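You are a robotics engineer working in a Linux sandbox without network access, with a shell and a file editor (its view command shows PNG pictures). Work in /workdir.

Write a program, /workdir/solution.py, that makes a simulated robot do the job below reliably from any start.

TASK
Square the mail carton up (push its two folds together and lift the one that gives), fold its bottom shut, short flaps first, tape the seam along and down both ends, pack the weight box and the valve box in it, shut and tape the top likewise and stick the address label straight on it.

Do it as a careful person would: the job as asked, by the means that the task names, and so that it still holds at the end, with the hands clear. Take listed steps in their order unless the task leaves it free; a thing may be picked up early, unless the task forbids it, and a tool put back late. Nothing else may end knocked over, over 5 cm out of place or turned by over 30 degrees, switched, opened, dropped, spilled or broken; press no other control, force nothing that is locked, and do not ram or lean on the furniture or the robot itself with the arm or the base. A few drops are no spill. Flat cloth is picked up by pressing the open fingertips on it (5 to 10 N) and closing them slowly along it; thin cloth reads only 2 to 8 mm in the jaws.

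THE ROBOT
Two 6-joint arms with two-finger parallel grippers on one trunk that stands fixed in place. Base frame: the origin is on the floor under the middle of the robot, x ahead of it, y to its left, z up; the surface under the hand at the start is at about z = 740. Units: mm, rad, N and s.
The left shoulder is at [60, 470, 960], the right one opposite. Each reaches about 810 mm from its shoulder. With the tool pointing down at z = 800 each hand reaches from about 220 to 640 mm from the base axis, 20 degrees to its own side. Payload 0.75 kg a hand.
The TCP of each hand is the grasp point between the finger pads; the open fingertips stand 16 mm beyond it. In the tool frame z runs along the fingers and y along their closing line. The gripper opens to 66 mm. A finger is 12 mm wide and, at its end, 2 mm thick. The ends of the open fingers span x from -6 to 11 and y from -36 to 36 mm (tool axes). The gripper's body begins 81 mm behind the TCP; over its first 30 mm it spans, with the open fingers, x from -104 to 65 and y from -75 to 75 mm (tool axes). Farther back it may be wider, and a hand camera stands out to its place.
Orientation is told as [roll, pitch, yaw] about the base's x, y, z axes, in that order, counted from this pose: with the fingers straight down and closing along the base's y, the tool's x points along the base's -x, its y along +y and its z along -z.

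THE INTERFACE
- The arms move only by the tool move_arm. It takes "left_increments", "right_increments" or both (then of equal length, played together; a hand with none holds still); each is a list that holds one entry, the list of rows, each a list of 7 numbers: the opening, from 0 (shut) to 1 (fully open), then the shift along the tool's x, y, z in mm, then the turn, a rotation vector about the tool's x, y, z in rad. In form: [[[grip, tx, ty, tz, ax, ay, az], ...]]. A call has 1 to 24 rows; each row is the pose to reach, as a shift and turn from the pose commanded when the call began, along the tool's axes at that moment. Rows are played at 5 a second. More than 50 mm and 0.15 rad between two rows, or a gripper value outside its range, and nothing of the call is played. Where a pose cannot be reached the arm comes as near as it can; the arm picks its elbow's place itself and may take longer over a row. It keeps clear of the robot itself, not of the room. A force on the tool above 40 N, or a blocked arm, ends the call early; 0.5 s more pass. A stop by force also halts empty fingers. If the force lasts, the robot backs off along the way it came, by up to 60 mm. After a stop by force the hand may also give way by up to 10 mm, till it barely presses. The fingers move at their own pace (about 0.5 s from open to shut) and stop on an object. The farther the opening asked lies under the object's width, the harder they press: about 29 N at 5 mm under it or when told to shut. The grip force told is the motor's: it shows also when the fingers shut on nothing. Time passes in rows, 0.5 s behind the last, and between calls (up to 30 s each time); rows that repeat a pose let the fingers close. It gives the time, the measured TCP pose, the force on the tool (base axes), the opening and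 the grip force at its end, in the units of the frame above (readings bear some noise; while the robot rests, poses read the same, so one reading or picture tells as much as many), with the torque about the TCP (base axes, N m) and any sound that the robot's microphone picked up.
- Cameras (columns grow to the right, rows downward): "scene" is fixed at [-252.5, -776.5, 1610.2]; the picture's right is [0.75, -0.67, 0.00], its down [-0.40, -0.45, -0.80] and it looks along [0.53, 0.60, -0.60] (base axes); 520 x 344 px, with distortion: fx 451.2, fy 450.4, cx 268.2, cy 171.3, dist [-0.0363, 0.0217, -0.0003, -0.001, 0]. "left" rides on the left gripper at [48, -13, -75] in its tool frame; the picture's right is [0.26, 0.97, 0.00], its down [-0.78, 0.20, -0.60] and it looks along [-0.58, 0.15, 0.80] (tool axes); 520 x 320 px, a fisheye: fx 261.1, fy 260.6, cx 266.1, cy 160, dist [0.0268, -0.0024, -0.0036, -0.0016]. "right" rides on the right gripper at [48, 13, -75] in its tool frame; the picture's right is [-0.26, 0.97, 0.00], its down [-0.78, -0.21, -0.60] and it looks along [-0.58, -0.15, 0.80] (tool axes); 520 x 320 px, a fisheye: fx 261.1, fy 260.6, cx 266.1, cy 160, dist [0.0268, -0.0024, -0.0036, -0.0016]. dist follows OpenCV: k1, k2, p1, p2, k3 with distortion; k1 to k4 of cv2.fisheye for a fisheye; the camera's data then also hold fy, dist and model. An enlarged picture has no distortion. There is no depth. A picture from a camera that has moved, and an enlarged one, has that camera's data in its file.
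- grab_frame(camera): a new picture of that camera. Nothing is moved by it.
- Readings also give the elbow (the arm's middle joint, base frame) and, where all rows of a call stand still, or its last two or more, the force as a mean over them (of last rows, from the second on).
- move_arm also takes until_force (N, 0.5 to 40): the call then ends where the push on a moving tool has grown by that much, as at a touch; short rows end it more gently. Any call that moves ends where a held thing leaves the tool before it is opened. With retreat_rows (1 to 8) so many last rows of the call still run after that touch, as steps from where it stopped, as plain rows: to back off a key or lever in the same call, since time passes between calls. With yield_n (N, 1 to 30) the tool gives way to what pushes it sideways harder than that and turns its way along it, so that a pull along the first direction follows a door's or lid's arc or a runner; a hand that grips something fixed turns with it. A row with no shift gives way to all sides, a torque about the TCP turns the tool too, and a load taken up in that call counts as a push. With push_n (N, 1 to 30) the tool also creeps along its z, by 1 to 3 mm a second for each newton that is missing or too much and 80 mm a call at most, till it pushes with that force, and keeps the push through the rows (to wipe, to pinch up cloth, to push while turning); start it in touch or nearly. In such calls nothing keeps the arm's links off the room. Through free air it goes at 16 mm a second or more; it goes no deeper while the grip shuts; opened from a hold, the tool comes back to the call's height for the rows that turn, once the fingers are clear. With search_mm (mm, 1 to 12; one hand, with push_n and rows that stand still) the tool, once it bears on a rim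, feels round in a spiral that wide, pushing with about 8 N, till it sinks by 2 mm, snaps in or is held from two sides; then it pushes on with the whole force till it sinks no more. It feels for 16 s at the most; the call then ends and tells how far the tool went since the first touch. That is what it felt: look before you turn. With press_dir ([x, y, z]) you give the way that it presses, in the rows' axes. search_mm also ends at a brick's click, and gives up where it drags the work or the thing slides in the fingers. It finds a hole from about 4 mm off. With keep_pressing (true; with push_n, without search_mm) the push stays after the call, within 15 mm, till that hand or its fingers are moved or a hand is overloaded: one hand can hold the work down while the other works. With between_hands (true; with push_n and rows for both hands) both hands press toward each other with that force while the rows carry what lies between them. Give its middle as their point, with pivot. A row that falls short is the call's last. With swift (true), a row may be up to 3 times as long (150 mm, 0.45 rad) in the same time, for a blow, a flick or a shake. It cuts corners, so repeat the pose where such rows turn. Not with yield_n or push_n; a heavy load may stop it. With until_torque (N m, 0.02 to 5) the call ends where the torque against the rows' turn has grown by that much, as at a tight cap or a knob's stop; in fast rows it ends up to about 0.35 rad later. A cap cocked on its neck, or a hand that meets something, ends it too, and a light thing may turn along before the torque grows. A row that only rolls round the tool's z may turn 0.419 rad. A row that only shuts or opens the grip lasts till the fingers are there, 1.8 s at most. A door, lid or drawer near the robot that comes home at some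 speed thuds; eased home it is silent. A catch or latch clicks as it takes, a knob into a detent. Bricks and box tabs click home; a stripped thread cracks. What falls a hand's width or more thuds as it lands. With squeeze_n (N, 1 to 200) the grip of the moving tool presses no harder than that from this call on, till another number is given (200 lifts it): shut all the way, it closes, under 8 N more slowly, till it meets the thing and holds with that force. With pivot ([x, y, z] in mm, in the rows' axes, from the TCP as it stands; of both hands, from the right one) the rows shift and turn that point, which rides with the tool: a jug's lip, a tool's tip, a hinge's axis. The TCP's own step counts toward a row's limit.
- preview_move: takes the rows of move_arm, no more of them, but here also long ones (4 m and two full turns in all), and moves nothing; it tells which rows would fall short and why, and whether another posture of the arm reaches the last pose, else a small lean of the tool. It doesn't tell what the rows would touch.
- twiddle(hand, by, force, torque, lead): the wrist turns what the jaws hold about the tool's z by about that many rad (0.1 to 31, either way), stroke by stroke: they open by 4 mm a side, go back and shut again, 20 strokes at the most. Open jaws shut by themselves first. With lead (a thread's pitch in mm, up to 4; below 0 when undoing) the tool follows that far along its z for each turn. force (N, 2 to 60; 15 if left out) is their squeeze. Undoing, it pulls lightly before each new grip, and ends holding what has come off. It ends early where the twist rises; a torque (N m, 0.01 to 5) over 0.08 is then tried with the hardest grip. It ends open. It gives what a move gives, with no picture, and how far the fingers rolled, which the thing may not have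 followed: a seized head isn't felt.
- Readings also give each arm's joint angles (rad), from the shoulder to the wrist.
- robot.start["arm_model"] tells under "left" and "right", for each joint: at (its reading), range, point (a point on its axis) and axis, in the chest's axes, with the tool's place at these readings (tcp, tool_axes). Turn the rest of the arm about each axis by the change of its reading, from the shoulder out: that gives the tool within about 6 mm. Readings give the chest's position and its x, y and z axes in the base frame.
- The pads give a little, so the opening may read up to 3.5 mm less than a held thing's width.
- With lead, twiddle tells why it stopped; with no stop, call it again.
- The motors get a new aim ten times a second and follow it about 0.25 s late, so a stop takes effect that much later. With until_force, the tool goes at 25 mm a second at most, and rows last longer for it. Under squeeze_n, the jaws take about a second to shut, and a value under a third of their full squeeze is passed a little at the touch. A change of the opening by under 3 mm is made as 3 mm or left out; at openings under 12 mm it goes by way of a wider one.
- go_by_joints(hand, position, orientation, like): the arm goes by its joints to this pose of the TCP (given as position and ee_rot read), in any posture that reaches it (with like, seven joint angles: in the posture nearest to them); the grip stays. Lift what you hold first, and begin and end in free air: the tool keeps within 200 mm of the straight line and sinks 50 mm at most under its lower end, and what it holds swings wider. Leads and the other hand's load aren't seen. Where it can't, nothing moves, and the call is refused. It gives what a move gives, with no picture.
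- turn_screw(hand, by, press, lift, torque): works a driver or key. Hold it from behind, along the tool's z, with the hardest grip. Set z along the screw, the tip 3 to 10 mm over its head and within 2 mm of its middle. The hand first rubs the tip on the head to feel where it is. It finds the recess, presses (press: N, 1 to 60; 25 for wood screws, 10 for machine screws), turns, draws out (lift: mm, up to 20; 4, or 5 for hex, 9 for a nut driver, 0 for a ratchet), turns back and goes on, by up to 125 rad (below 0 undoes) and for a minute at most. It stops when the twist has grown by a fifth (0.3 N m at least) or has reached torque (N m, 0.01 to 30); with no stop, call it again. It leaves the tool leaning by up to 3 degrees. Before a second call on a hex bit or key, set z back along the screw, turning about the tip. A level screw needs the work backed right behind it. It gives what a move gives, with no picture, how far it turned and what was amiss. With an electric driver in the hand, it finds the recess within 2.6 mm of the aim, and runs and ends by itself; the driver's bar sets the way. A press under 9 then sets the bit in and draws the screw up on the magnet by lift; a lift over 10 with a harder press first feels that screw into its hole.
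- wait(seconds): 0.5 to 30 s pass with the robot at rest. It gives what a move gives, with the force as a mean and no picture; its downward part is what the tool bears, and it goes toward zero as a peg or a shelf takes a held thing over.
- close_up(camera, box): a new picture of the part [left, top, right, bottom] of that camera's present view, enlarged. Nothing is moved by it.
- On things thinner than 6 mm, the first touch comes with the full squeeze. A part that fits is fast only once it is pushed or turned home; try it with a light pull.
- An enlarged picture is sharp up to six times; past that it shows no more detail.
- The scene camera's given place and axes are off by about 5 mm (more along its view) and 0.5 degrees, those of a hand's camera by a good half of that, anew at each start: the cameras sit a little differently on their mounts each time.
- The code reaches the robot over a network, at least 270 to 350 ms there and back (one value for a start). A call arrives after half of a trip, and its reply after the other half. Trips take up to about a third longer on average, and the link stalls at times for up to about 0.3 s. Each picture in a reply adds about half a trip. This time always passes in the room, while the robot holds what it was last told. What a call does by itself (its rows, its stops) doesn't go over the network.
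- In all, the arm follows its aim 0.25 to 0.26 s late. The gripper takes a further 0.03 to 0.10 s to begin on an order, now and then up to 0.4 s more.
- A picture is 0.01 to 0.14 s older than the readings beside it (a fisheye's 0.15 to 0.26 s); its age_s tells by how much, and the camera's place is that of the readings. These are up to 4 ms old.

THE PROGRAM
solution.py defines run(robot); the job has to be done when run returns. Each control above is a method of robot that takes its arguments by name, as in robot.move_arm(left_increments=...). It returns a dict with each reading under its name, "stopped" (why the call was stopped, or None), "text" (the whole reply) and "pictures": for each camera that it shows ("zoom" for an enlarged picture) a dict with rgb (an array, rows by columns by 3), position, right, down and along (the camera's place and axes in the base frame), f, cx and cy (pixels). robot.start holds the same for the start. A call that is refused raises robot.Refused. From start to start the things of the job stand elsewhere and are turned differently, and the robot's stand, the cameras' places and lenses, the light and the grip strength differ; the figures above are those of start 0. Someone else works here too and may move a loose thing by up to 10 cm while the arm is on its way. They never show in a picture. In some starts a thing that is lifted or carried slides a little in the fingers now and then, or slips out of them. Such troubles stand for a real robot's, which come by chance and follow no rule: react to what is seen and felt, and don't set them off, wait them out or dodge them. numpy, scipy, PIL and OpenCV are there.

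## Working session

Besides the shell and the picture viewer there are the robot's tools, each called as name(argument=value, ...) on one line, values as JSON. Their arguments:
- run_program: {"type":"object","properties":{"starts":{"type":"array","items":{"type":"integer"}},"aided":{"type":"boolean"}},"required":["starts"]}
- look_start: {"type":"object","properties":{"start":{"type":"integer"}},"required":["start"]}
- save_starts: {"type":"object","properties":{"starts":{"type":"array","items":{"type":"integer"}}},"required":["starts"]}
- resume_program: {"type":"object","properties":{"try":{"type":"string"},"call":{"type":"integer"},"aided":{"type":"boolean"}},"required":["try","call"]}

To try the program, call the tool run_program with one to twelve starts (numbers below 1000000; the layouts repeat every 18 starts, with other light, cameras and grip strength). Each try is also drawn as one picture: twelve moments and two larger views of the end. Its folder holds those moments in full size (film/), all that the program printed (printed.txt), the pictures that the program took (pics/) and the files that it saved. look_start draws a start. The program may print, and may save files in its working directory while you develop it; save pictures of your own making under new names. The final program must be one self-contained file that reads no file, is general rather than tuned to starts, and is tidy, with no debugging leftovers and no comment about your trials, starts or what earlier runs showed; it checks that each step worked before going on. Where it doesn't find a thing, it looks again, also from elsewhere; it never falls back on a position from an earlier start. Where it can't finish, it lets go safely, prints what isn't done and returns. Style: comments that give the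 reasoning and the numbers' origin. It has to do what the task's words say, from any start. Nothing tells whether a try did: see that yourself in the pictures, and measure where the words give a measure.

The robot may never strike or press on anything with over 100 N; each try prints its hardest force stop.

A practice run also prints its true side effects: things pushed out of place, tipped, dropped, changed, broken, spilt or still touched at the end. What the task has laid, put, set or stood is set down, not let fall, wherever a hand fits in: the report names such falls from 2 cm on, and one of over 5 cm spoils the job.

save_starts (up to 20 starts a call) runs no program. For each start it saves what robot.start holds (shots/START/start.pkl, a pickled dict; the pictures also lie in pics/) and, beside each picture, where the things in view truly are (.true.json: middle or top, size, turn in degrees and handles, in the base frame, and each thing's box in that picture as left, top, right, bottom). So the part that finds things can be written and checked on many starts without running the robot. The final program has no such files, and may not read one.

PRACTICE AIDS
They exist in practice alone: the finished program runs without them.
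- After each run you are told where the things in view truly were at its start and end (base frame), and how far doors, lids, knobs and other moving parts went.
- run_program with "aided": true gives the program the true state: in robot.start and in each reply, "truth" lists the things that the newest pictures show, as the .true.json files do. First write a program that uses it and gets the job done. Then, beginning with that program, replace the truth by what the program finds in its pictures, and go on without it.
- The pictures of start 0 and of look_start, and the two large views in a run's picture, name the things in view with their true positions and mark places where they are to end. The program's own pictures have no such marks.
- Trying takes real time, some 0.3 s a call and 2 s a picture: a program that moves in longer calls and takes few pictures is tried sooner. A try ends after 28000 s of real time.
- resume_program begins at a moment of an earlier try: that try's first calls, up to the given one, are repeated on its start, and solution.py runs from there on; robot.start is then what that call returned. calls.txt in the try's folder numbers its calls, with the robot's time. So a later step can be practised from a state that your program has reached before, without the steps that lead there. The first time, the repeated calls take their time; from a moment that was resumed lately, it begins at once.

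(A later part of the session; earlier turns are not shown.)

run_program(starts=[102,109,110,111,112,113,114,115,116,117,118,119], aided=true)

```text
start 102: the program ran to its end; ended at 1525 s after 638 calls; force stops 0; side effects: none; picture: runs/097_start102/film.png
truly, at the start (base frame, mm): weight box middle [445.0, 105.0, 758.0], turned -110.0 degrees; mail carton inside top [419.0, -115.0, 828.0], turned -92.0 degrees; valve box middle [322.0, 81.0, 760.0], turned -76.0 degrees; address label middle [576.0, 208.0, 815.0], turned -75.0 degrees; mail carton left bottom flap middle [375.0, -79.0, 749.0], turned to 0.0 degrees (shut 90.0, open 0.0); mail carton front bottom flap middle [370.0, -114.0, 742.0], turned to 0.0 degrees (shut 90.0, open 0.0); mail carton back bottom flap middle [365.0, -284.0, 752.0], turned to 0.0 degrees (shut 90.0, open 0.0); mail carton left wall middle [465.0, -82.0, 749.0], turned to 2.0 degrees (shut 90.0, open 0.0); label feeder middle [602.0, 215.0, 777.0], turned -75.0 degrees; mail carton right bottom flap middle [367.0, -319.0, 745.0], turned to -0.0 degrees (shut 90.0, open 0.0); mail carton back wall middle [458.0, -286.0, 752.0], turned to 178.0 degrees (shut 90.0, open 0.0); mail carton left top flap middle [555.0, -84.0, 749.0], turned to 0.0 degrees (shut 90.0, open 0.0); mail carton right wall middle [457.0, -322.0, 745.0], turned to 2.0 degrees (shut 90.0, open 0.0); mail carton front top flap middle [557.0, -120.0, 742.0], turned to 0.0 degrees (shut 90.0, open 0.0)
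truly, at the end (base frame, mm): mail carton middle [498.0, -156.0, 792.0], turned -62.0 degrees; address label middle [379.0, -217.0, 845.0], turned -152.0 degrees; red tape gun middle [465.0, -532.0, 769.0], turned 22.0 degrees; mail carton right top flap middle [459.0, -266.0, 837.0], turned to 93.4 degrees (shut 90.0, open 0.0); mail carton right wall middle [479.0, -304.0, 792.0], turned to 90.5 degrees (shut 90.0, open 0.0); mail carton back top flap middle [382.0, -217.0, 843.0], turned to 90.3 degrees (shut 90.0, open 0.0); mail carton back wall middle [344.0, -237.0, 792.0], turned to 89.5 degrees (shut 90.0, open 0.0); label feeder middle [602.0, 215.0, 777.0], turned -75.0 degrees
truly, parts that move: mail carton left bottom flap turns from 90 (shut) to 0 (open) degrees: 0 at the start, 0 to 147.4 on the way, 89.7 at the end; mail carton front bottom flap turns from 90 (shut) to 0 (open) degrees: 0 at the start, 0 to 90.4 on the way, 90 at the end; mail carton back bottom flap turns from 90 (shut) to 0 (open) degrees: 0 at the start, 0 to 90.4 on the way, 90 at the end; mail carton left wall turns from 90 (shut) to 0 (open) degrees: 2 at the start, 2 to 132.4 on the way, 90.5 at the end; mail carton right bottom flap turns from 90 (shut) to 0 (open) degrees: -0 at the start, -0.1 to 153 on the way, 89.7 at the end; mail carton back wall turns from 90 (shut) to 0 (open) degrees: 178 at the start, 47.6 to 178 on the way, 89.5 at the end; mail carton left top flap turns from 90 (shut) to 0 (open) degrees: 0 at the start, 0 to 147.6 on the way, 91.5 at the end; mail carton right wall turns from 90 (shut) to 0 (open) degrees: 2 at the start, 2 to 132.4 on the way, 90.5 at the end

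start 109: the program ran to its end; ended at 1468 s after 625 calls; force stops 0; side effects: none; picture: runs/097_start109/film.png
truly, at the start (base frame, mm): mail carton middle [390.0, -115.0, 742.0], turned -90.0 degrees; weight box middle [392.0, 224.0, 758.0], turned 154.0 degrees; mail carton inside top [345.0, -115.0, 828.0], turned -90.0 degrees; valve box middle [342.0, 80.0, 760.0], turned 106.0 degrees; address label middle [515.0, 130.0, 815.0], turned -90.0 degrees; mail carton back wall middle [390.0, -285.0, 752.0], turned to 178.0 degrees (shut 90.0, open 0.0); mail carton left wall middle [390.0, -80.0, 749.0], turned to 2.0 degrees (shut 90.0, open 0.0); mail carton back bottom flap middle [296.0, -285.0, 752.0], turned to 0.0 degrees (shut 90.0, open 0.0); mail carton front bottom flap middle [296.0, -115.0, 742.0], turned to 0.0 degrees (shut 90.0, open 0.0); mail carton left bottom flap middle [300.0, -80.0, 749.0], turned to 0.0 degrees (shut 90.0, open 0.0); mail carton back top flap middle [484.0, -285.0, 752.0], turned to 0.0 degrees (shut 90.0, open 0.0); mail carton front top flap middle [484.0, -115.0, 742.0], turned to 0.0 degrees (shut 90.0, open 0.0); mail carton left top flap middle [480.0, -80.0, 749.0], turned to 0.0 degrees (shut 90.0, open 0.0); label feeder middle [541.0, 130.0, 777.0], turned -90.0 degrees; red tape gun middle [364.0, -556.0, 769.0], turned 10.0 degrees; leaflet middle [779.0, -200.0, 873.0], turned -90.0 degrees
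truly, at the end (base frame, mm): mail carton middle [499.0, -151.0, 792.0], turned -62.0 degrees; address label middle [462.0, -172.0, 845.0], turned -152.0 degrees; red tape gun middle [374.0, -559.0, 769.0], turned 8.0 degrees; mail carton right top flap middle [459.0, -261.0, 837.0], turned to 93.2 degrees (shut 90.0, open 0.0); mail carton right wall middle [479.0, -299.0, 792.0], turned to 90.2 degrees (shut 90.0, open 0.0); mail carton back top flap middle [383.0, -212.0, 843.0], turned to 90.4 degrees (shut 90.0, open 0.0); mail carton back wall middle [345.0, -233.0, 792.0], turned to 89.8 degrees (shut 90.0, open 0.0)
truly, parts that move: mail carton back wall turns from 90 (shut) to 0 (open) degrees: 178 at the start, 46.6 to 178 on the way, 89.8 at the end; mail carton left wall turns from 90 (shut) to 0 (open) degrees: 2 at the start, 2 to 133.4 on the way, 90.2 at the end; mail carton back bottom flap turns from 90 (shut) to 0 (open) degrees: 0 at the start, 0 to 90.5 on the way, 90 at the end; mail carton front bottom flap turns from 90 (shut) to 0 (open) degrees: 0 at the start, 0 to 90.5 on the way, 90 at the end; mail carton left bottom flap turns from 90 (shut) to 0 (open) degrees: 0 at the start, 0 to 147.5 on the way, 89.7 at the end; mail carton back top flap turns from 90 (shut) to 0 (open) degrees: 0 at the start, -42.6 to 90.5 on the way, 90.4 at the end; mail carton front top flap turns from 90 (shut) to 0 (open) degrees: 0 at the start, -42.3 to 90.5 on the way, 90.4 at the end; mail carton left top flap turns from 90 (shut) to 0 (open) degrees: 0 at the start, 0 to 147.1 on the way, 92.2 at the end
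Trouble: the valve box has moved.

start 110: the program ran to its end; ended at 1687 s after 699 calls; force stops 0; side effects: none; picture: runs/097_start110/film.png
truly, at the start (base frame, mm): weight box middle [400.0, 64.0, 758.0], turned 26.0 degrees; mail carton inside top [345.0, -115.0, 828.0], turned -90.0 degrees; valve box middle [287.0, 93.0, 760.0], turned -92.0 degrees; address label middle [515.0, 130.0, 815.0], turned -90.0 degrees; mail carton left wall middle [390.0, -80.0, 749.0], turned to 2.0 degrees (shut 90.0, open 0.0); mail carton back wall middle [390.0, -285.0, 752.0], turned to 178.0 degrees (shut 90.0, open 0.0); mail carton front bottom flap middle [296.0, -115.0, 742.0], turned to 0.0 degrees (shut 90.0, open 0.0); mail carton left bottom flap middle [300.0, -80.0, 749.0], turned to 0.0 degrees (shut 90.0, open 0.0); mail carton back bottom flap middle [296.0, -285.0, 752.0], turned to 0.0 degrees (shut 90.0, open 0.0); mail carton front top flap middle [484.0, -115.0, 742.0], turned to 0.0 degrees (shut 90.0, open 0.0); mail carton left top flap middle [480.0, -80.0, 749.0], turned to 0.0 degrees (shut 90.0, open 0.0); mail carton back top flap middle [484.0, -285.0, 752.0], turned to 0.0 degrees (shut 90.0, open 0.0); mail carton right bottom flap middle [300.0, -320.0, 745.0], turned to -0.0 degrees (shut 90.0, open 0.0); label feeder middle [541.0, 130.0, 777.0], turned -90.0 degrees; leaflet middle [779.0, -200.0, 873.0], turned -90.0 degrees; red tape gun middle [364.0, -556.0, 769.0], turned 10.0 degrees
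truly, at the end (base frame, mm): mail carton middle [490.0, -154.0, 792.0], turned -62.0 degrees; address label middle [453.0, -174.0, 845.0], turned -153.0 degrees; red tape gun middle [372.0, -560.0, 769.0], turned 9.0 degrees; mail carton right top flap middle [450.0, -264.0, 837.0], turned to 93.3 degrees (shut 90.0, open 0.0); mail carton right wall middle [470.0, -303.0, 792.0], turned to 90.0 degrees (shut 90.0, open 0.0); mail carton back top flap middle [374.0, -215.0, 843.0], turned to 90.4 degrees (shut 90.0, open 0.0); mail carton back wall middle [336.0, -235.0, 792.0], turned to 90.0 degrees (shut 90.0, open 0.0)
truly, parts that move: mail carton left wall turns from 90 (shut) to 0 (open) degrees: 2 at the start, 2 to 134.4 on the way, 90 at the end; mail carton back wall turns from 90 (shut) to 0 (open) degrees: 178 at the start, 45.6 to 178 on the way, 90 at the end; mail carton front bottom flap turns from 90 (shut) to 0 (open) degrees: 0 at the start, -1.5 to 90.5 on the way, 90 at the end; mail carton left bottom flap turns from 90 (shut) to 0 (open) degrees: 0 at the start, 0 to 146.8 on the way, 89.7 at the end; mail carton back bottom flap turns from 90 (shut) to 0 (open) degrees: 0 at the start, -1.5 to 90.5 on the way, 90 at the end; mail carton front top flap turns from 90 (shut) to 0 (open) degrees: 0 at the start, -42.9 to 90.6 on the way, 90.5 at the end; mail carton left top flap turns from 90 (shut) to 0 (open) degrees: 0 at the start, 0 to 147.1 on the way, 93 at the end; mail carton back top flap turns from 90 (shut) to 0 (open) degrees: 0 at the start, -42.2 to 90.6 on the way, 90.4 at the end
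Trouble: the tape did not take all along.

start 111: the program ran to its end; ended at 1491 s after 660 calls; force stops 0; side effects: none; picture: runs/097_start111/film.png
truly, at the start (base frame, mm): mail carton middle [390.0, -115.0, 742.0], turned -90.0 degrees; weight box middle [420.0, 183.0, 758.0], turned -107.0 degrees; mail carton inside top [345.0, -115.0, 828.0], turned -90.0 degrees; valve box middle [277.0, 147.0, 760.0], turned 64.0 degrees; address label middle [515.0, 130.0, 815.0], turned -90.0 degrees; mail carton left bottom flap middle [300.0, -80.0, 749.0], turned to 0.0 degrees (shut 90.0, open 0.0); mail carton left wall middle [390.0, -80.0, 749.0], turned to 2.0 degrees (shut 90.0, open 0.0); mail carton front bottom flap middle [296.0, -115.0, 742.0], turned to 0.0 degrees (shut 90.0, open 0.0); label feeder middle [541.0, 130.0, 777.0], turned -90.0 degrees; mail carton left top flap middle [480.0, -80.0, 749.0], turned to 0.0 degrees (shut 90.0, open 0.0); mail carton front top flap middle [484.0, -115.0, 742.0], turned to 0.0 degrees (shut 90.0, open 0.0); mail carton back bottom flap middle [296.0, -285.0, 752.0], turned to 0.0 degrees (shut 90.0, open 0.0); mail carton back wall middle [390.0, -285.0, 752.0], turned to 178.0 degrees (shut 90.0, open 0.0); mail carton back top flap middle [484.0, -285.0, 752.0], turned to 0.0 degrees (shut 90.0, open 0.0)
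truly, at the end (base frame, mm): mail carton middle [497.0, -153.0, 792.0], turned -63.0 degrees; address label middle [461.0, -177.0, 845.0], turned -152.0 degrees; red tape gun middle [369.0, -560.0, 769.0], turned 9.0 degrees; mail carton right top flap middle [456.0, -266.0, 837.0], turned to 93.1 degrees (shut 90.0, open 0.0); mail carton right wall middle [477.0, -303.0, 792.0], turned to 88.1 degrees (shut 90.0, open 0.0); mail carton back top flap middle [384.0, -218.0, 843.0], turned to 90.3 degrees (shut 90.0, open 0.0); mail carton back wall middle [345.0, -238.0, 792.0], turned to 91.9 degrees (shut 90.0, open 0.0)
truly, parts that move: mail carton left bottom flap turns from 90 (shut) to 0 (open) degrees: 0 at the start, 0 to 146.8 on the way, 89.7 at the end; mail carton left wall turns from 90 (shut) to 0 (open) degrees: 2 at the start, 2 to 135 on the way, 88.1 at the end; mail carton front bottom flap turns from 90 (shut) to 0 (open) degrees: 0 at the start, 0 to 90.4 on the way, 90 at the end; mail carton left top flap turns from 90 (shut) to 0 (open) degrees: 0 at the start, 0 to 146.6 on the way, 90.2 at the end; mail carton front top flap turns from 90 (shut) to 0 (open) degrees: 0 at the start, -39.9 to 90.3 on the way, 90.3 at the end; mail carton back bottom flap turns from 90 (shut) to 0 (open) degrees: 0 at the start, 0 to 90.4 on the way, 90 at the end; mail carton back wall turns from 90 (shut) to 0 (open) degrees: 178 at the start, 45 to 178 on the way, 91.9 at the end; mail carton back top flap turns from 90 (shut) to 0 (open) degrees: 0 at the start, -42 to 90.4 on the way, 90.3 at the end
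Trouble: an arm was stopped on its way.

start 112: the program ran to its end; ended at 1480 s after 616 calls; force stops 0; side effects: none; picture: runs/097_start112/film.png
truly, at the start (base frame, mm): weight box middle [406.0, 116.0, 758.0], turned 19.0 degrees; mail carton inside top [445.0, -65.0, 828.0], turned -90.0 degrees; valve box middle [373.0, 236.0, 760.0], turned -98.0 degrees; address label middle [615.0, 180.0, 815.0], turned -90.0 degrees; mail carton front bottom flap middle [396.0, -65.0, 742.0], turned to 0.0 degrees (shut 90.0, open 0.0); mail carton left bottom flap middle [400.0, -30.0, 749.0], turned to 0.0 degrees (shut 90.0, open 0.0); mail carton back bottom flap middle [396.0, -235.0, 752.0], turned to 0.0 degrees (shut 90.0, open 0.0); mail carton left wall middle [490.0, -30.0, 749.0], turned to 2.0 degrees (shut 90.0, open 0.0); mail carton back wall middle [490.0, -235.0, 752.0], turned to 178.0 degrees (shut 90.0, open 0.0); mail carton left top flap middle [580.0, -30.0, 749.0], turned to 0.0 degrees (shut 90.0, open 0.0); mail carton front top flap middle [584.0, -65.0, 742.0], turned to 0.0 degrees (shut 90.0, open 0.0); mail carton back top flap middle [584.0, -235.0, 752.0], turned to 0.0 degrees (shut 90.0, open 0.0); label feeder middle [641.0, 180.0, 777.0], turned -90.0 degrees
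truly, at the end (base frame, mm): mail carton middle [483.0, -163.0, 792.0], turned -62.0 degrees; address label middle [364.0, -221.0, 845.0], turned -152.0 degrees; red tape gun middle [474.0, -507.0, 769.0], turned 8.0 degrees; mail carton right top flap middle [443.0, -272.0, 838.0], turned to 92.1 degrees (shut 90.0, open 0.0); mail carton right wall middle [462.0, -310.0, 792.0], turned to 90.7 degrees (shut 90.0, open 0.0); mail carton back top flap middle [366.0, -222.0, 843.0], turned to 90.3 degrees (shut 90.0, open 0.0); mail carton back wall middle [328.0, -242.0, 792.0], turned to 89.3 degrees (shut 90.0, open 0.0); mail carton front top flap middle [445.0, -183.0, 843.0], turned to 90.3 degrees (shut 90.0, open 0.0)
truly, parts that move: mail carton front bottom flap turns from 90 (shut) to 0 (open) degrees: 0 at the start, 0 to 90.5 on the way, 90 at the end; mail carton left bottom flap turns from 90 (shut) to 0 (open) degrees: 0 at the start, 0 to 147.2 on the way, 89.7 at the end; mail carton back bottom flap turns from 90 (shut) to 0 (open) degrees: 0 at the start, 0 to 90.4 on the way, 90 at the end; mail carton left wall turns from 90 (shut) to 0 (open) degrees: 2 at the start, 2 to 131 on the way, 90.7 at the end; mail carton back wall turns from 90 (shut) to 0 (open) degrees: 178 at the start, 49 to 178 on the way, 89.3 at the end; mail carton left top flap turns from 90 (shut) to 0 (open) degrees: 0 at the start, 0 to 147.1 on the way, 90.7 at the end; mail carton front top flap turns from 90 (shut) to 0 (open) degrees: 0 at the start, -44.8 to 90.4 on the way, 90.3 at the end; mail carton back top flap turns from 90 (shut) to 0 (open) degrees: 0 at the start, -47.1 to 90.4 on the way, 90.3 at the end

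start 113: the program ran to its end; ended at 1412 s after 593 calls; force stops 0; side effects: none; picture: runs/097_start113/film.png
truly, at the start (base frame, mm): mail carton middle [380.0, -94.0, 742.0], turned -75.0 degrees; weight box middle [400.0, 222.0, 758.0], turned -134.0 degrees; mail carton inside top [337.0, -105.0, 828.0], turned -75.0 degrees; valve box middle [362.0, 101.0, 760.0], turned 174.0 degrees; address label middle [637.0, 123.0, 815.0], turned -117.0 degrees; mail carton left bottom flap middle [284.0, -83.0, 749.0], turned to 0.0 degrees (shut 90.0, open 0.0); mail carton left wall middle [371.0, -60.0, 749.0], turned to 2.0 degrees (shut 90.0, open 0.0); mail carton front bottom flap middle [289.0, -118.0, 742.0], turned to 0.0 degrees (shut 90.0, open 0.0); mail carton left top flap middle [458.0, -37.0, 749.0], turned to 0.0 degrees (shut 90.0, open 0.0); mail carton back bottom flap middle [333.0, -282.0, 752.0], turned to 0.0 degrees (shut 90.0, open 0.0); mail carton back wall middle [424.0, -258.0, 752.0], turned to 178.0 degrees (shut 90.0, open 0.0); mail carton front top flap middle [471.0, -69.0, 742.0], turned to 0.0 degrees (shut 90.0, open 0.0); mail carton right bottom flap middle [346.0, -315.0, 745.0], turned to -0.0 degrees (shut 90.0, open 0.0); mail carton right wall middle [433.0, -292.0, 745.0], turned to 2.0 degrees (shut 90.0, open 0.0); mail carton back top flap middle [515.0, -234.0, 752.0], turned to 0.0 degrees (shut 90.0, open 0.0); mail carton right top flap middle [520.0, -268.0, 745.0], turned to -0.0 degrees (shut 90.0, open 0.0)
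truly, at the end (base frame, mm): mail carton middle [493.0, -157.0, 792.0], turned -61.0 degrees; address label middle [379.0, -220.0, 845.0], turned -152.0 degrees; red tape gun middle [535.0, -580.0, 769.0], turned 10.0 degrees; mail carton right top flap middle [456.0, -269.0, 837.0], turned to 93.2 degrees (shut 90.0, open 0.0); mail carton right wall middle [477.0, -307.0, 792.0], turned to 89.1 degrees (shut 90.0, open 0.0); mail carton back top flap middle [380.0, -223.0, 843.0], turned to 90.4 degrees (shut 90.0, open 0.0); mail carton back wall middle [342.0, -244.0, 792.0], turned to 90.9 degrees (shut 90.0, open 0.0)
truly, parts that move: mail carton left bottom flap turns from 90 (shut) to 0 (open) degrees: 0 at the start, 0 to 147.1 on the way, 89.7 at the end; mail carton left wall turns from 90 (shut) to 0 (open) degrees: 2 at the start, 2 to 133.1 on the way, 89.1 at the end; mail carton front bottom flap turns from 90 (shut) to 0 (open) degrees: 0 at the start, -0.2 to 90.6 on the way, 90 at the end; mail carton left top flap turns from 90 (shut) to 0 (open) degrees: 0 at the start, 0 to 146.8 on the way, 91.4 at the end; mail carton back bottom flap turns from 90 (shut) to 0 (open) degrees: 0 at the start, -0.3 to 90.5 on the way, 90 at the end; mail carton back wall turns from 90 (shut) to 0 (open) degrees: 178 at the start, 46.9 to 178 on the way, 90.9 at the end; mail carton front top flap turns from 90 (shut) to 0 (open) degrees: 0 at the start, -39.3 to 90.4 on the way, 90.3 at the end; mail carton right bottom flap turns from 90 (shut) to 0 (open) degrees: -0 at the start, -0 to 153.3 on the way, 89.8 at the end

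start 114: the program ran to its end; ended at 1601 s after 662 calls; force stops 0; side effects: none; picture: runs/097_start114/film.png
truly, at the start (base frame, mm): mail carton middle [390.0, -215.0, 742.0], turned -90.0 degrees; weight box middle [355.0, 58.0, 758.0], turned 87.0 degrees; mail carton inside top [345.0, -215.0, 828.0], turned -90.0 degrees; valve box middle [280.0, 20.0, 760.0], turned -86.0 degrees; address label middle [515.0, 30.0, 815.0], turned -90.0 degrees; mail carton back wall middle [390.0, -385.0, 752.0], turned to 178.0 degrees (shut 90.0, open 0.0); mail carton back bottom flap middle [296.0, -385.0, 752.0], turned to 0.0 degrees (shut 90.0, open 0.0); label feeder middle [541.0, 30.0, 777.0], turned -90.0 degrees; mail carton back top flap middle [484.0, -385.0, 752.0], turned to 0.0 degrees (shut 90.0, open 0.0); mail carton front bottom flap middle [296.0, -215.0, 742.0], turned to 0.0 degrees (shut 90.0, open 0.0); mail carton left wall middle [390.0, -180.0, 749.0], turned to 2.0 degrees (shut 90.0, open 0.0); mail carton left bottom flap middle [300.0, -180.0, 749.0], turned to 0.0 degrees (shut 90.0, open 0.0); mail carton front top flap middle [484.0, -215.0, 742.0], turned to 0.0 degrees (shut 90.0, open 0.0); mail carton left top flap middle [480.0, -180.0, 749.0], turned to 0.0 degrees (shut 90.0, open 0.0); red tape gun middle [364.0, -656.0, 769.0], turned 10.0 degrees
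truly, at the end (base frame, mm): mail carton middle [482.0, -172.0, 792.0], turned -61.0 degrees; address label middle [366.0, -235.0, 845.0], turned -151.0 degrees; red tape gun middle [374.0, -641.0, 769.0], turned 9.0 degrees; mail carton right top flap middle [445.0, -283.0, 837.0], turned to 93.2 degrees (shut 90.0, open 0.0); mail carton right wall middle [466.0, -321.0, 792.0], turned to 89.7 degrees (shut 90.0, open 0.0); mail carton back top flap middle [368.0, -236.0, 843.0], turned to 90.4 degrees (shut 90.0, open 0.0); mail carton back wall middle [331.0, -257.0, 792.0], turned to 90.3 degrees (shut 90.0, open 0.0); mail carton front top flap middle [444.0, -193.0, 843.0], turned to 90.4 degrees (shut 90.0, open 0.0)
truly, parts that move: mail carton back wall turns from 90 (shut) to 0 (open) degrees: 178 at the start, 45 to 178 on the way, 90.3 at the end; mail carton back bottom flap turns from 90 (shut) to 0 (open) degrees: 0 at the start, 0 to 90.5 on the way, 90 at the end; mail carton back top flap turns from 90 (shut) to 0 (open) degrees: 0 at the start, -44.6 to 90.5 on the way, 90.4 at the end; mail carton front bottom flap turns from 90 (shut) to 0 (open) degrees: 0 at the start, 0 to 90.5 on the way, 90 at the end; mail carton left wall turns from 90 (shut) to 0 (open) degrees: 2 at the start, 2 to 135 on the way, 89.7 at the end; mail carton left bottom flap turns from 90 (shut) to 0 (open) degrees: 0 at the start, 0 to 147.4 on the way, 89.7 at the end; mail carton front top flap turns from 90 (shut) to 0 (open) degrees: 0 at the start, -41.8 to 90.5 on the way, 90.4 at the end; mail carton left top flap turns from 90 (shut) to 0 (open) degrees: 0 at the start, 0 to 147 on the way, 92.1 at the end
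Trouble: the weight box has moved.

start 115: the program ran to its end; ended at 1483 s after 633 calls; force stops 0; side effects: none; picture: runs/097_start115/film.png
truly, at the start (base frame, mm): mail carton middle [413.0, -110.0, 742.0], turned -93.0 degrees; weight box middle [408.0, 106.0, 758.0], turned 16.0 degrees; mail carton inside top [369.0, -108.0, 828.0], turned -93.0 degrees; valve box middle [266.0, 86.0, 760.0], turned -86.0 degrees; address label middle [528.0, 152.0, 815.0], turned -94.0 degrees; label feeder middle [554.0, 150.0, 777.0], turned -94.0 degrees; mail carton front bottom flap middle [320.0, -105.0, 742.0], turned to 0.0 degrees (shut 90.0, open 0.0); mail carton left bottom flap middle [325.0, -70.0, 749.0], turned to 0.0 degrees (shut 90.0, open 0.0); mail carton back bottom flap middle [311.0, -275.0, 752.0], turned to 0.0 degrees (shut 90.0, open 0.0); mail carton left wall middle [415.0, -75.0, 749.0], turned to 2.0 degrees (shut 90.0, open 0.0); mail carton back wall middle [405.0, -280.0, 752.0], turned to 178.0 degrees (shut 90.0, open 0.0); mail carton right bottom flap middle [313.0, -310.0, 745.0], turned to -0.0 degrees (shut 90.0, open 0.0); mail carton right wall middle [403.0, -315.0, 745.0], turned to 2.0 degrees (shut 90.0, open 0.0); mail carton left top flap middle [505.0, -79.0, 749.0], turned to 0.0 degrees (shut 90.0, open 0.0); mail carton front top flap middle [507.0, -115.0, 742.0], turned to 0.0 degrees (shut 90.0, open 0.0); mail carton back top flap middle [499.0, -284.0, 752.0], turned to 0.0 degrees (shut 90.0, open 0.0)
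truly, at the end (base frame, mm): mail carton middle [497.0, -153.0, 792.0], turned -62.0 degrees; address label middle [381.0, -212.0, 845.0], turned -153.0 degrees; red tape gun middle [426.0, -547.0, 769.0], turned 22.0 degrees; mail carton right top flap middle [458.0, -264.0, 837.0], turned to 92.9 degrees (shut 90.0, open 0.0); mail carton right wall middle [478.0, -302.0, 792.0], turned to 89.8 degrees (shut 90.0, open 0.0); mail carton back top flap middle [382.0, -215.0, 843.0], turned to 90.4 degrees (shut 90.0, open 0.0); mail carton back wall middle [344.0, -235.0, 792.0], turned to 90.2 degrees (shut 90.0, open 0.0); label feeder middle [554.0, 150.0, 777.0], turned -94.0 degrees
truly, parts that move: mail carton front bottom flap turns from 90 (shut) to 0 (open) degrees: 0 at the start, -0.1 to 90.5 on the way, 90 at the end; mail carton left bottom flap turns from 90 (shut) to 0 (open) degrees: 0 at the start, 0 to 147.3 on the way, 89.7 at the end; mail carton back bottom flap turns from 90 (shut) to 0 (open) degrees: 0 at the start, -0.2 to 90.5 on the way, 90 at the end; mail carton left wall turns from 90 (shut) to 0 (open) degrees: 2 at the start, 2 to 133.5 on the way, 89.8 at the end; mail carton back wall turns from 90 (shut) to 0 (open) degrees: 178 at the start, 46.5 to 178 on the way, 90.2 at the end; mail carton right bottom flap turns from 90 (shut) to 0 (open) degrees: -0 at the start, -0 to 152.6 on the way, 89.7 at the end; mail carton right wall turns from 90 (shut) to 0 (open) degrees: 2 at the start, 2 to 133.5 on the way, 89.8 at the end; mail carton left top flap turns from 90 (shut) to 0 (open) degrees: 0 at the start, 0 to 147.2 on the way, 91.8 at the end

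start 116: the program ran to its end; ended at 1436 s after 601 calls; force stops 0; side effects: none; picture: runs/097_start116/film.png
truly, at the start (base frame, mm): mail carton middle [442.0, -198.0, 742.0], turned -65.0 degrees; weight box middle [445.0, 63.0, 758.0], turned -62.0 degrees; mail carton inside top [402.0, -217.0, 828.0], turned -65.0 degrees; valve box middle [324.0, 25.0, 760.0], turned -70.0 degrees; address label middle [585.0, 51.0, 815.0], turned -75.0 degrees; mail carton left bottom flap middle [346.0, -204.0, 749.0], turned to 0.0 degrees (shut 90.0, open 0.0); mail carton front bottom flap middle [357.0, -238.0, 742.0], turned to 0.0 degrees (shut 90.0, open 0.0); mail carton left wall middle [427.0, -166.0, 749.0], turned to 2.0 degrees (shut 90.0, open 0.0); label feeder middle [610.0, 58.0, 777.0], turned -75.0 degrees; mail carton left top flap middle [509.0, -128.0, 749.0], turned to 0.0 degrees (shut 90.0, open 0.0); mail carton front top flap middle [527.0, -159.0, 742.0], turned to 0.0 degrees (shut 90.0, open 0.0); mail carton back bottom flap middle [429.0, -392.0, 752.0], turned to 0.0 degrees (shut 90.0, open 0.0); mail carton back wall middle [514.0, -352.0, 752.0], turned to 178.0 degrees (shut 90.0, open 0.0); mail carton back top flap middle [599.0, -313.0, 752.0], turned to 0.0 degrees (shut 90.0, open 0.0)
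truly, at the end (base frame, mm): mail carton middle [490.0, -153.0, 792.0], turned -62.0 degrees; address label middle [374.0, -212.0, 845.0], turned -152.0 degrees; red tape gun middle [462.0, -611.0, 769.0], turned -9.0 degrees; mail carton right top flap middle [450.0, -265.0, 837.0], turned to 93.2 degrees (shut 90.0, open 0.0); mail carton right wall middle [472.0, -303.0, 792.0], turned to 88.5 degrees (shut 90.0, open 0.0); mail carton back top flap middle [377.0, -218.0, 843.0], turned to 90.3 degrees (shut 90.0, open 0.0); mail carton back wall middle [339.0, -238.0, 792.0], turned to 91.5 degrees (shut 90.0, open 0.0)
truly, parts that move: mail carton left bottom flap turns from 90 (shut) to 0 (open) degrees: 0 at the start, 0 to 147.2 on the way, 89.7 at the end; mail carton front bottom flap turns from 90 (shut) to 0 (open) degrees: 0 at the start, -1.2 to 90.4 on the way, 90 at the end; mail carton left wall turns from 90 (shut) to 0 (open) degrees: 2 at the start, 2 to 134.5 on the way, 88.5 at the end; mail carton left top flap turns from 90 (shut) to 0 (open) degrees: 0 at the start, 0 to 147.3 on the way, 90.5 at the end; mail carton front top flap turns from 90 (shut) to 0 (open) degrees: 0 at the start, -44.1 to 90.3 on the way, 90.3 at the end; mail carton back bottom flap turns from 90 (shut) to 0 (open) degrees: 0 at the start, -1.4 to 90.4 on the way, 90 at the end; mail carton back wall turns from 90 (shut) to 0 (open) degrees: 178 at the start, 45.5 to 178 on the way, 91.5 at the end; mail carton back top flap turns from 90 (shut) to 0 (open) degrees: 0 at the start, -43.3 to 90.4 on the way, 90.3 at the end

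start 117: the program ran to its end; ended at 652 s after 243 calls; force stops 0; side effects: none; picture: runs/097_start117/film.png
truly, at the start (base frame, mm): mail carton middle [372.0, -240.0, 742.0], turned -91.0 degrees; weight box middle [263.0, 119.0, 758.0], turned -79.0 degrees; mail carton inside top [327.0, -240.0, 828.0], turned -91.0 degrees; valve box middle [293.0, -25.0, 760.0], turned 91.0 degrees; address label middle [487.0, 9.0, 815.0], turned -58.0 degrees; mail carton back top flap middle [464.0, -411.0, 752.0], turned to 0.0 degrees (shut 90.0, open 0.0); mail carton right top flap middle [460.0, -446.0, 745.0], turned to -0.0 degrees (shut 90.0, open 0.0); mail carton back wall middle [370.0, -410.0, 752.0], turned to 178.0 degrees (shut 90.0, open 0.0); mail carton front top flap middle [466.0, -241.0, 742.0], turned to 0.0 degrees (shut 90.0, open 0.0); mail carton right wall middle [370.0, -445.0, 745.0], turned to 2.0 degrees (shut 90.0, open 0.0); mail carton left top flap middle [462.0, -206.0, 749.0], turned to 0.0 degrees (shut 90.0, open 0.0); mail carton left wall middle [372.0, -205.0, 749.0], turned to 2.0 degrees (shut 90.0, open 0.0); mail carton back bottom flap middle [276.0, -409.0, 752.0], turned to 0.0 degrees (shut 90.0, open 0.0); leaflet middle [726.0, -311.0, 873.0], turned -107.0 degrees; mail carton right bottom flap middle [280.0, -444.0, 745.0], turned to -0.0 degrees (shut 90.0, open 0.0); mail carton front bottom flap middle [278.0, -239.0, 742.0], turned to 0.0 degrees (shut 90.0, open 0.0)
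truly, at the end (base frame, mm): mail carton middle [337.0, -232.0, 742.0], turned -92.0 degrees; weight box middle [354.0, 353.0, 758.0], turned 1.0 degrees; mail carton inside top [293.0, -231.0, 828.0], turned -92.0 degrees; valve box middle [291.0, 216.0, 760.0], turned -180.0 degrees; address label middle [487.0, 10.0, 815.0], turned -58.0 degrees; mail carton right wall middle [334.0, -350.0, 829.0], turned to 92.5 degrees (shut 90.0, open 0.0); mail carton right bottom flap middle [244.0, -348.0, 828.0], turned to -0.2 degrees (shut 90.0, open 0.0); mail carton right top flap middle [424.0, -353.0, 828.0], turned to 0.0 degrees (shut 90.0, open 0.0); red tape gun middle [463.0, -683.0, 769.0], turned 19.0 degrees; mail carton back wall middle [337.0, -224.0, 915.0], turned to 87.5 degrees (shut 90.0, open 0.0); mail carton back bottom flap middle [244.0, -222.0, 915.0], turned to 0.5 degrees (shut 90.0, open 0.0); mail carton back top flap middle [431.0, -227.0, 916.0], turned to -1.1 degrees (shut 90.0, open 0.0)
truly, parts that move: mail carton back top flap turns from 90 (shut) to 0 (open) degrees: 0 at the start, -3.6 to 0 on the way, -1.1 at the end; mail carton right top flap turns from 90 (shut) to 0 (open) degrees: -0 at the start, -0 to -0 on the way, 0 at the end; mail carton back wall turns from 90 (shut) to 0 (open) degrees: 178 at the start, 45 to 178 on the way, 87.5 at the end; mail carton front top flap turns from 90 (shut) to 0 (open) degrees: 0 at the start, 0 to 1.7 on the way, 1.1 at the end; mail carton right wall turns from 90 (shut) to 0 (open) degrees: 2 at the start, 2 to 135 on the way, 92.5 at the end; mail carton left top flap turns from 90 (shut) to 0 (open) degrees: 0 at the start, 0 to 6.9 on the way, 1.3 at the end; mail carton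 left wall turns from 90 (shut) to 0 (open) degrees: 2 at the start, 2 to 135 on the way, 92.5 at the end; mail carton back bottom flap turns from 90 (shut) to 0 (open) degrees: 0 at the start, 0 to 0.5 on the way, 0.5 at the end
Trouble: the valve box has moved.
Trouble: a place is out of reach.
Trouble: a place is out of reach.
Trouble: a place is out of reach.
Trouble: a place is out of reach.
Trouble: a place is out of reach.

start 118: the program ran to its end; ended at 1607 s after 688 calls; force stops 0; side effects: none; picture: runs/097_start118/film.png
truly, at the start (base frame, mm): weight box middle [363.0, 66.0, 758.0], turned 84.0 degrees; mail carton inside top [392.0, -174.0, 828.0], turned -112.0 degrees; valve box middle [259.0, -11.0, 760.0], turned -98.0 degrees; address label middle [487.0, 86.0, 815.0], turned -77.0 degrees; label feeder middle [512.0, 92.0, 777.0], turned -77.0 degrees; mail carton left bottom flap middle [364.0, -124.0, 749.0], turned to 0.0 degrees (shut 90.0, open 0.0); mail carton front bottom flap middle [347.0, -155.0, 742.0], turned to 0.0 degrees (shut 90.0, open 0.0); mail carton left wall middle [447.0, -158.0, 749.0], turned to 2.0 degrees (shut 90.0, open 0.0); mail carton back bottom flap middle [282.0, -312.0, 752.0], turned to 0.0 degrees (shut 90.0, open 0.0); mail carton back wall middle [369.0, -348.0, 752.0], turned to 178.0 degrees (shut 90.0, open 0.0); mail carton right bottom flap middle [272.0, -346.0, 745.0], turned to -0.0 degrees (shut 90.0, open 0.0); mail carton left top flap middle [530.0, -193.0, 749.0], turned to 0.0 degrees (shut 90.0, open 0.0); mail carton front top flap middle [520.0, -226.0, 742.0], turned to 0.0 degrees (shut 90.0, open 0.0); mail carton right wall middle [355.0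, -380.0, 745.0], turned to 2.0 degrees (shut 90.0, open 0.0); mail carton back top flap middle [455.0, -384.0, 752.0], turned to 0.0 degrees (shut 90.0, open 0.0); mail carton right top flap middle [438.0, -414.0, 745.0], turned to -0.0 degrees (shut 90.0, open 0.0)
truly, at the end (base frame, mm): mail carton middle [495.0, -158.0, 792.0], turned -63.0 degrees; address label middle [378.0, -217.0, 845.0], turned -154.0 degrees; red tape gun middle [429.0, -604.0, 769.0], turned 23.0 degrees; mail carton right top flap middle [454.0, -268.0, 837.0], turned to 93.1 degrees (shut 90.0, open 0.0); mail carton right wall middle [474.0, -307.0, 792.0], turned to 89.3 degrees (shut 90.0, open 0.0); mail carton back top flap middle [380.0, -219.0, 843.0], turned to 90.3 degrees (shut 90.0, open 0.0); mail carton back wall middle [341.0, -239.0, 792.0], turned to 90.7 degrees (shut 90.0, open 0.0); mail carton front top flap middle [456.0, -177.0, 843.0], turned to 90.3 degrees (shut 90.0, open 0.0)
truly, parts that move: mail carton left bottom flap turns from 90 (shut) to 0 (open) degrees: 0 at the start, 0 to 147 on the way, 89.7 at the end; mail carton front bottom flap turns from 90 (shut) to 0 (open) degrees: 0 at the start, 0 to 90.5 on the way, 90 at the end; mail carton left wall turns from 90 (shut) to 0 (open) degrees: 2 at the start, 2 to 135 on the way, 89.3 at the end; mail carton back bottom flap turns from 90 (shut) to 0 (open) degrees: 0 at the start, 0 to 90.4 on the way, 90 at the end; mail carton back wall turns from 90 (shut) to 0 (open) degrees: 178 at the start, 45 to 178 on the way, 90.7 at the end; mail carton right bottom flap turns from 90 (shut) to 0 (open) degrees: -0 at the start, -0.1 to 153.1 on the way, 89.7 at the end; mail carton left top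 flap turns from 90 (shut) to 0 (open) degrees: 0 at the start, 0 to 146.9 on the way, 91.1 at the end; mail carton front top flap turns from 90 (shut) to 0 (open) degrees: 0 at the start, -41.9 to 90.4 on the way, 90.3 at the end
Trouble: the valve box has moved.

start 119: the program ran to its end; ended at 1396 s after 605 calls; force stops 0; side effects: none; picture: runs/097_start119/film.png
truly, at the start (base frame, mm): mail carton middle [374.0, -161.0, 742.0], turned -71.0 degrees; weight box middle [400.0, 108.0, 758.0], turned -105.0 degrees; mail carton inside top [332.0, -176.0, 828.0], turned -71.0 degrees; valve box middle [284.0, 93.0, 760.0], turned -54.0 degrees; address label middle [502.0, 153.0, 815.0], turned -82.0 degrees; mail carton front bottom flap middle [285.0, -192.0, 742.0], turned to 0.0 degrees (shut 90.0, open 0.0); mail carton left bottom flap middle [277.0, -158.0, 749.0], turned to 0.0 degrees (shut 90.0, open 0.0); mail carton left wall middle [362.0, -128.0, 749.0], turned to 2.0 degrees (shut 90.0, open 0.0); mail carton back wall middle [430.0, -321.0, 752.0], turned to 178.0 degrees (shut 90.0, open 0.0); mail carton back bottom flap middle [342.0, -352.0, 752.0], turned to 0.0 degrees (shut 90.0, open 0.0); mail carton front top flap middle [462.0, -130.0, 742.0], turned to 0.0 degrees (shut 90.0, open 0.0); mail carton left top flap middle [447.0, -98.0, 749.0], turned to 0.0 degrees (shut 90.0, open 0.0); mail carton back top flap middle [519.0, -290.0, 752.0], turned to 0.0 degrees (shut 90.0, open 0.0); label feeder middle [528.0, 157.0, 777.0], turned -82.0 degrees; leaflet middle [710.0, -152.0, 873.0], turned -79.0 degrees; red tape gun middle [444.0, -579.0, 769.0], turned 13.0 degrees
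truly, at the end (base frame, mm): mail carton middle [478.0, -171.0, 792.0], turned -66.0 degrees; address label middle [438.0, -184.0, 845.0], turned -155.0 degrees; red tape gun middle [451.0, -581.0, 769.0], turned 13.0 degrees; mail carton right top flap middle [431.0, -277.0, 837.0], turned to 93.1 degrees (shut 90.0, open 0.0); mail carton right wall middle [448.0, -316.0, 792.0], turned to 90.8 degrees (shut 90.0, open 0.0); mail carton back top flap middle [358.0, -221.0, 843.0], turned to 90.3 degrees (shut 90.0, open 0.0); mail carton back wall middle [318.0, -239.0, 792.0], turned to 89.2 degrees (shut 90.0, open 0.0); label feeder middle [528.0, 157.0, 777.0], turned -82.0 degrees; mail carton front top flap middle [439.0, -188.0, 843.0], turned to 90.4 degrees (shut 90.0, open 0.0)
truly, parts that move: mail carton front bottom flap turns from 90 (shut) to 0 (open) degrees: 0 at the start, 0 to 90.4 on the way, 90 at the end; mail carton left bottom flap turns from 90 (shut) to 0 (open) degrees: 0 at the start, 0 to 146.9 on the way, 89.7 at the end; mail carton left wall turns from 90 (shut) to 0 (open) degrees: 2 at the start, 2 to 134.5 on the way, 90.8 at the end; mail carton back wall turns from 90 (shut) to 0 (open) degrees: 178 at the start, 45.5 to 178 on the way, 89.2 at the end; mail carton back bottom flap turns from 90 (shut) to 0 (open) degrees: 0 at the start, 0 to 90.4 on the way, 90 at the end; mail carton front top flap turns from 90 (shut) to 0 (open) degrees: 0 at the start, -43.2 to 90.4 on the way, 90.4 at the end; mail carton left top flap turns from 90 (shut) to 0 (open) degrees: 0 at the start, 0 to 147 on the way, 91.4 at the end; mail carton back top flap turns from 90 (shut) to 0 (open) degrees: 0 at the start, -43.7 to 90.4 on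 the way, 90.3 at the end
```

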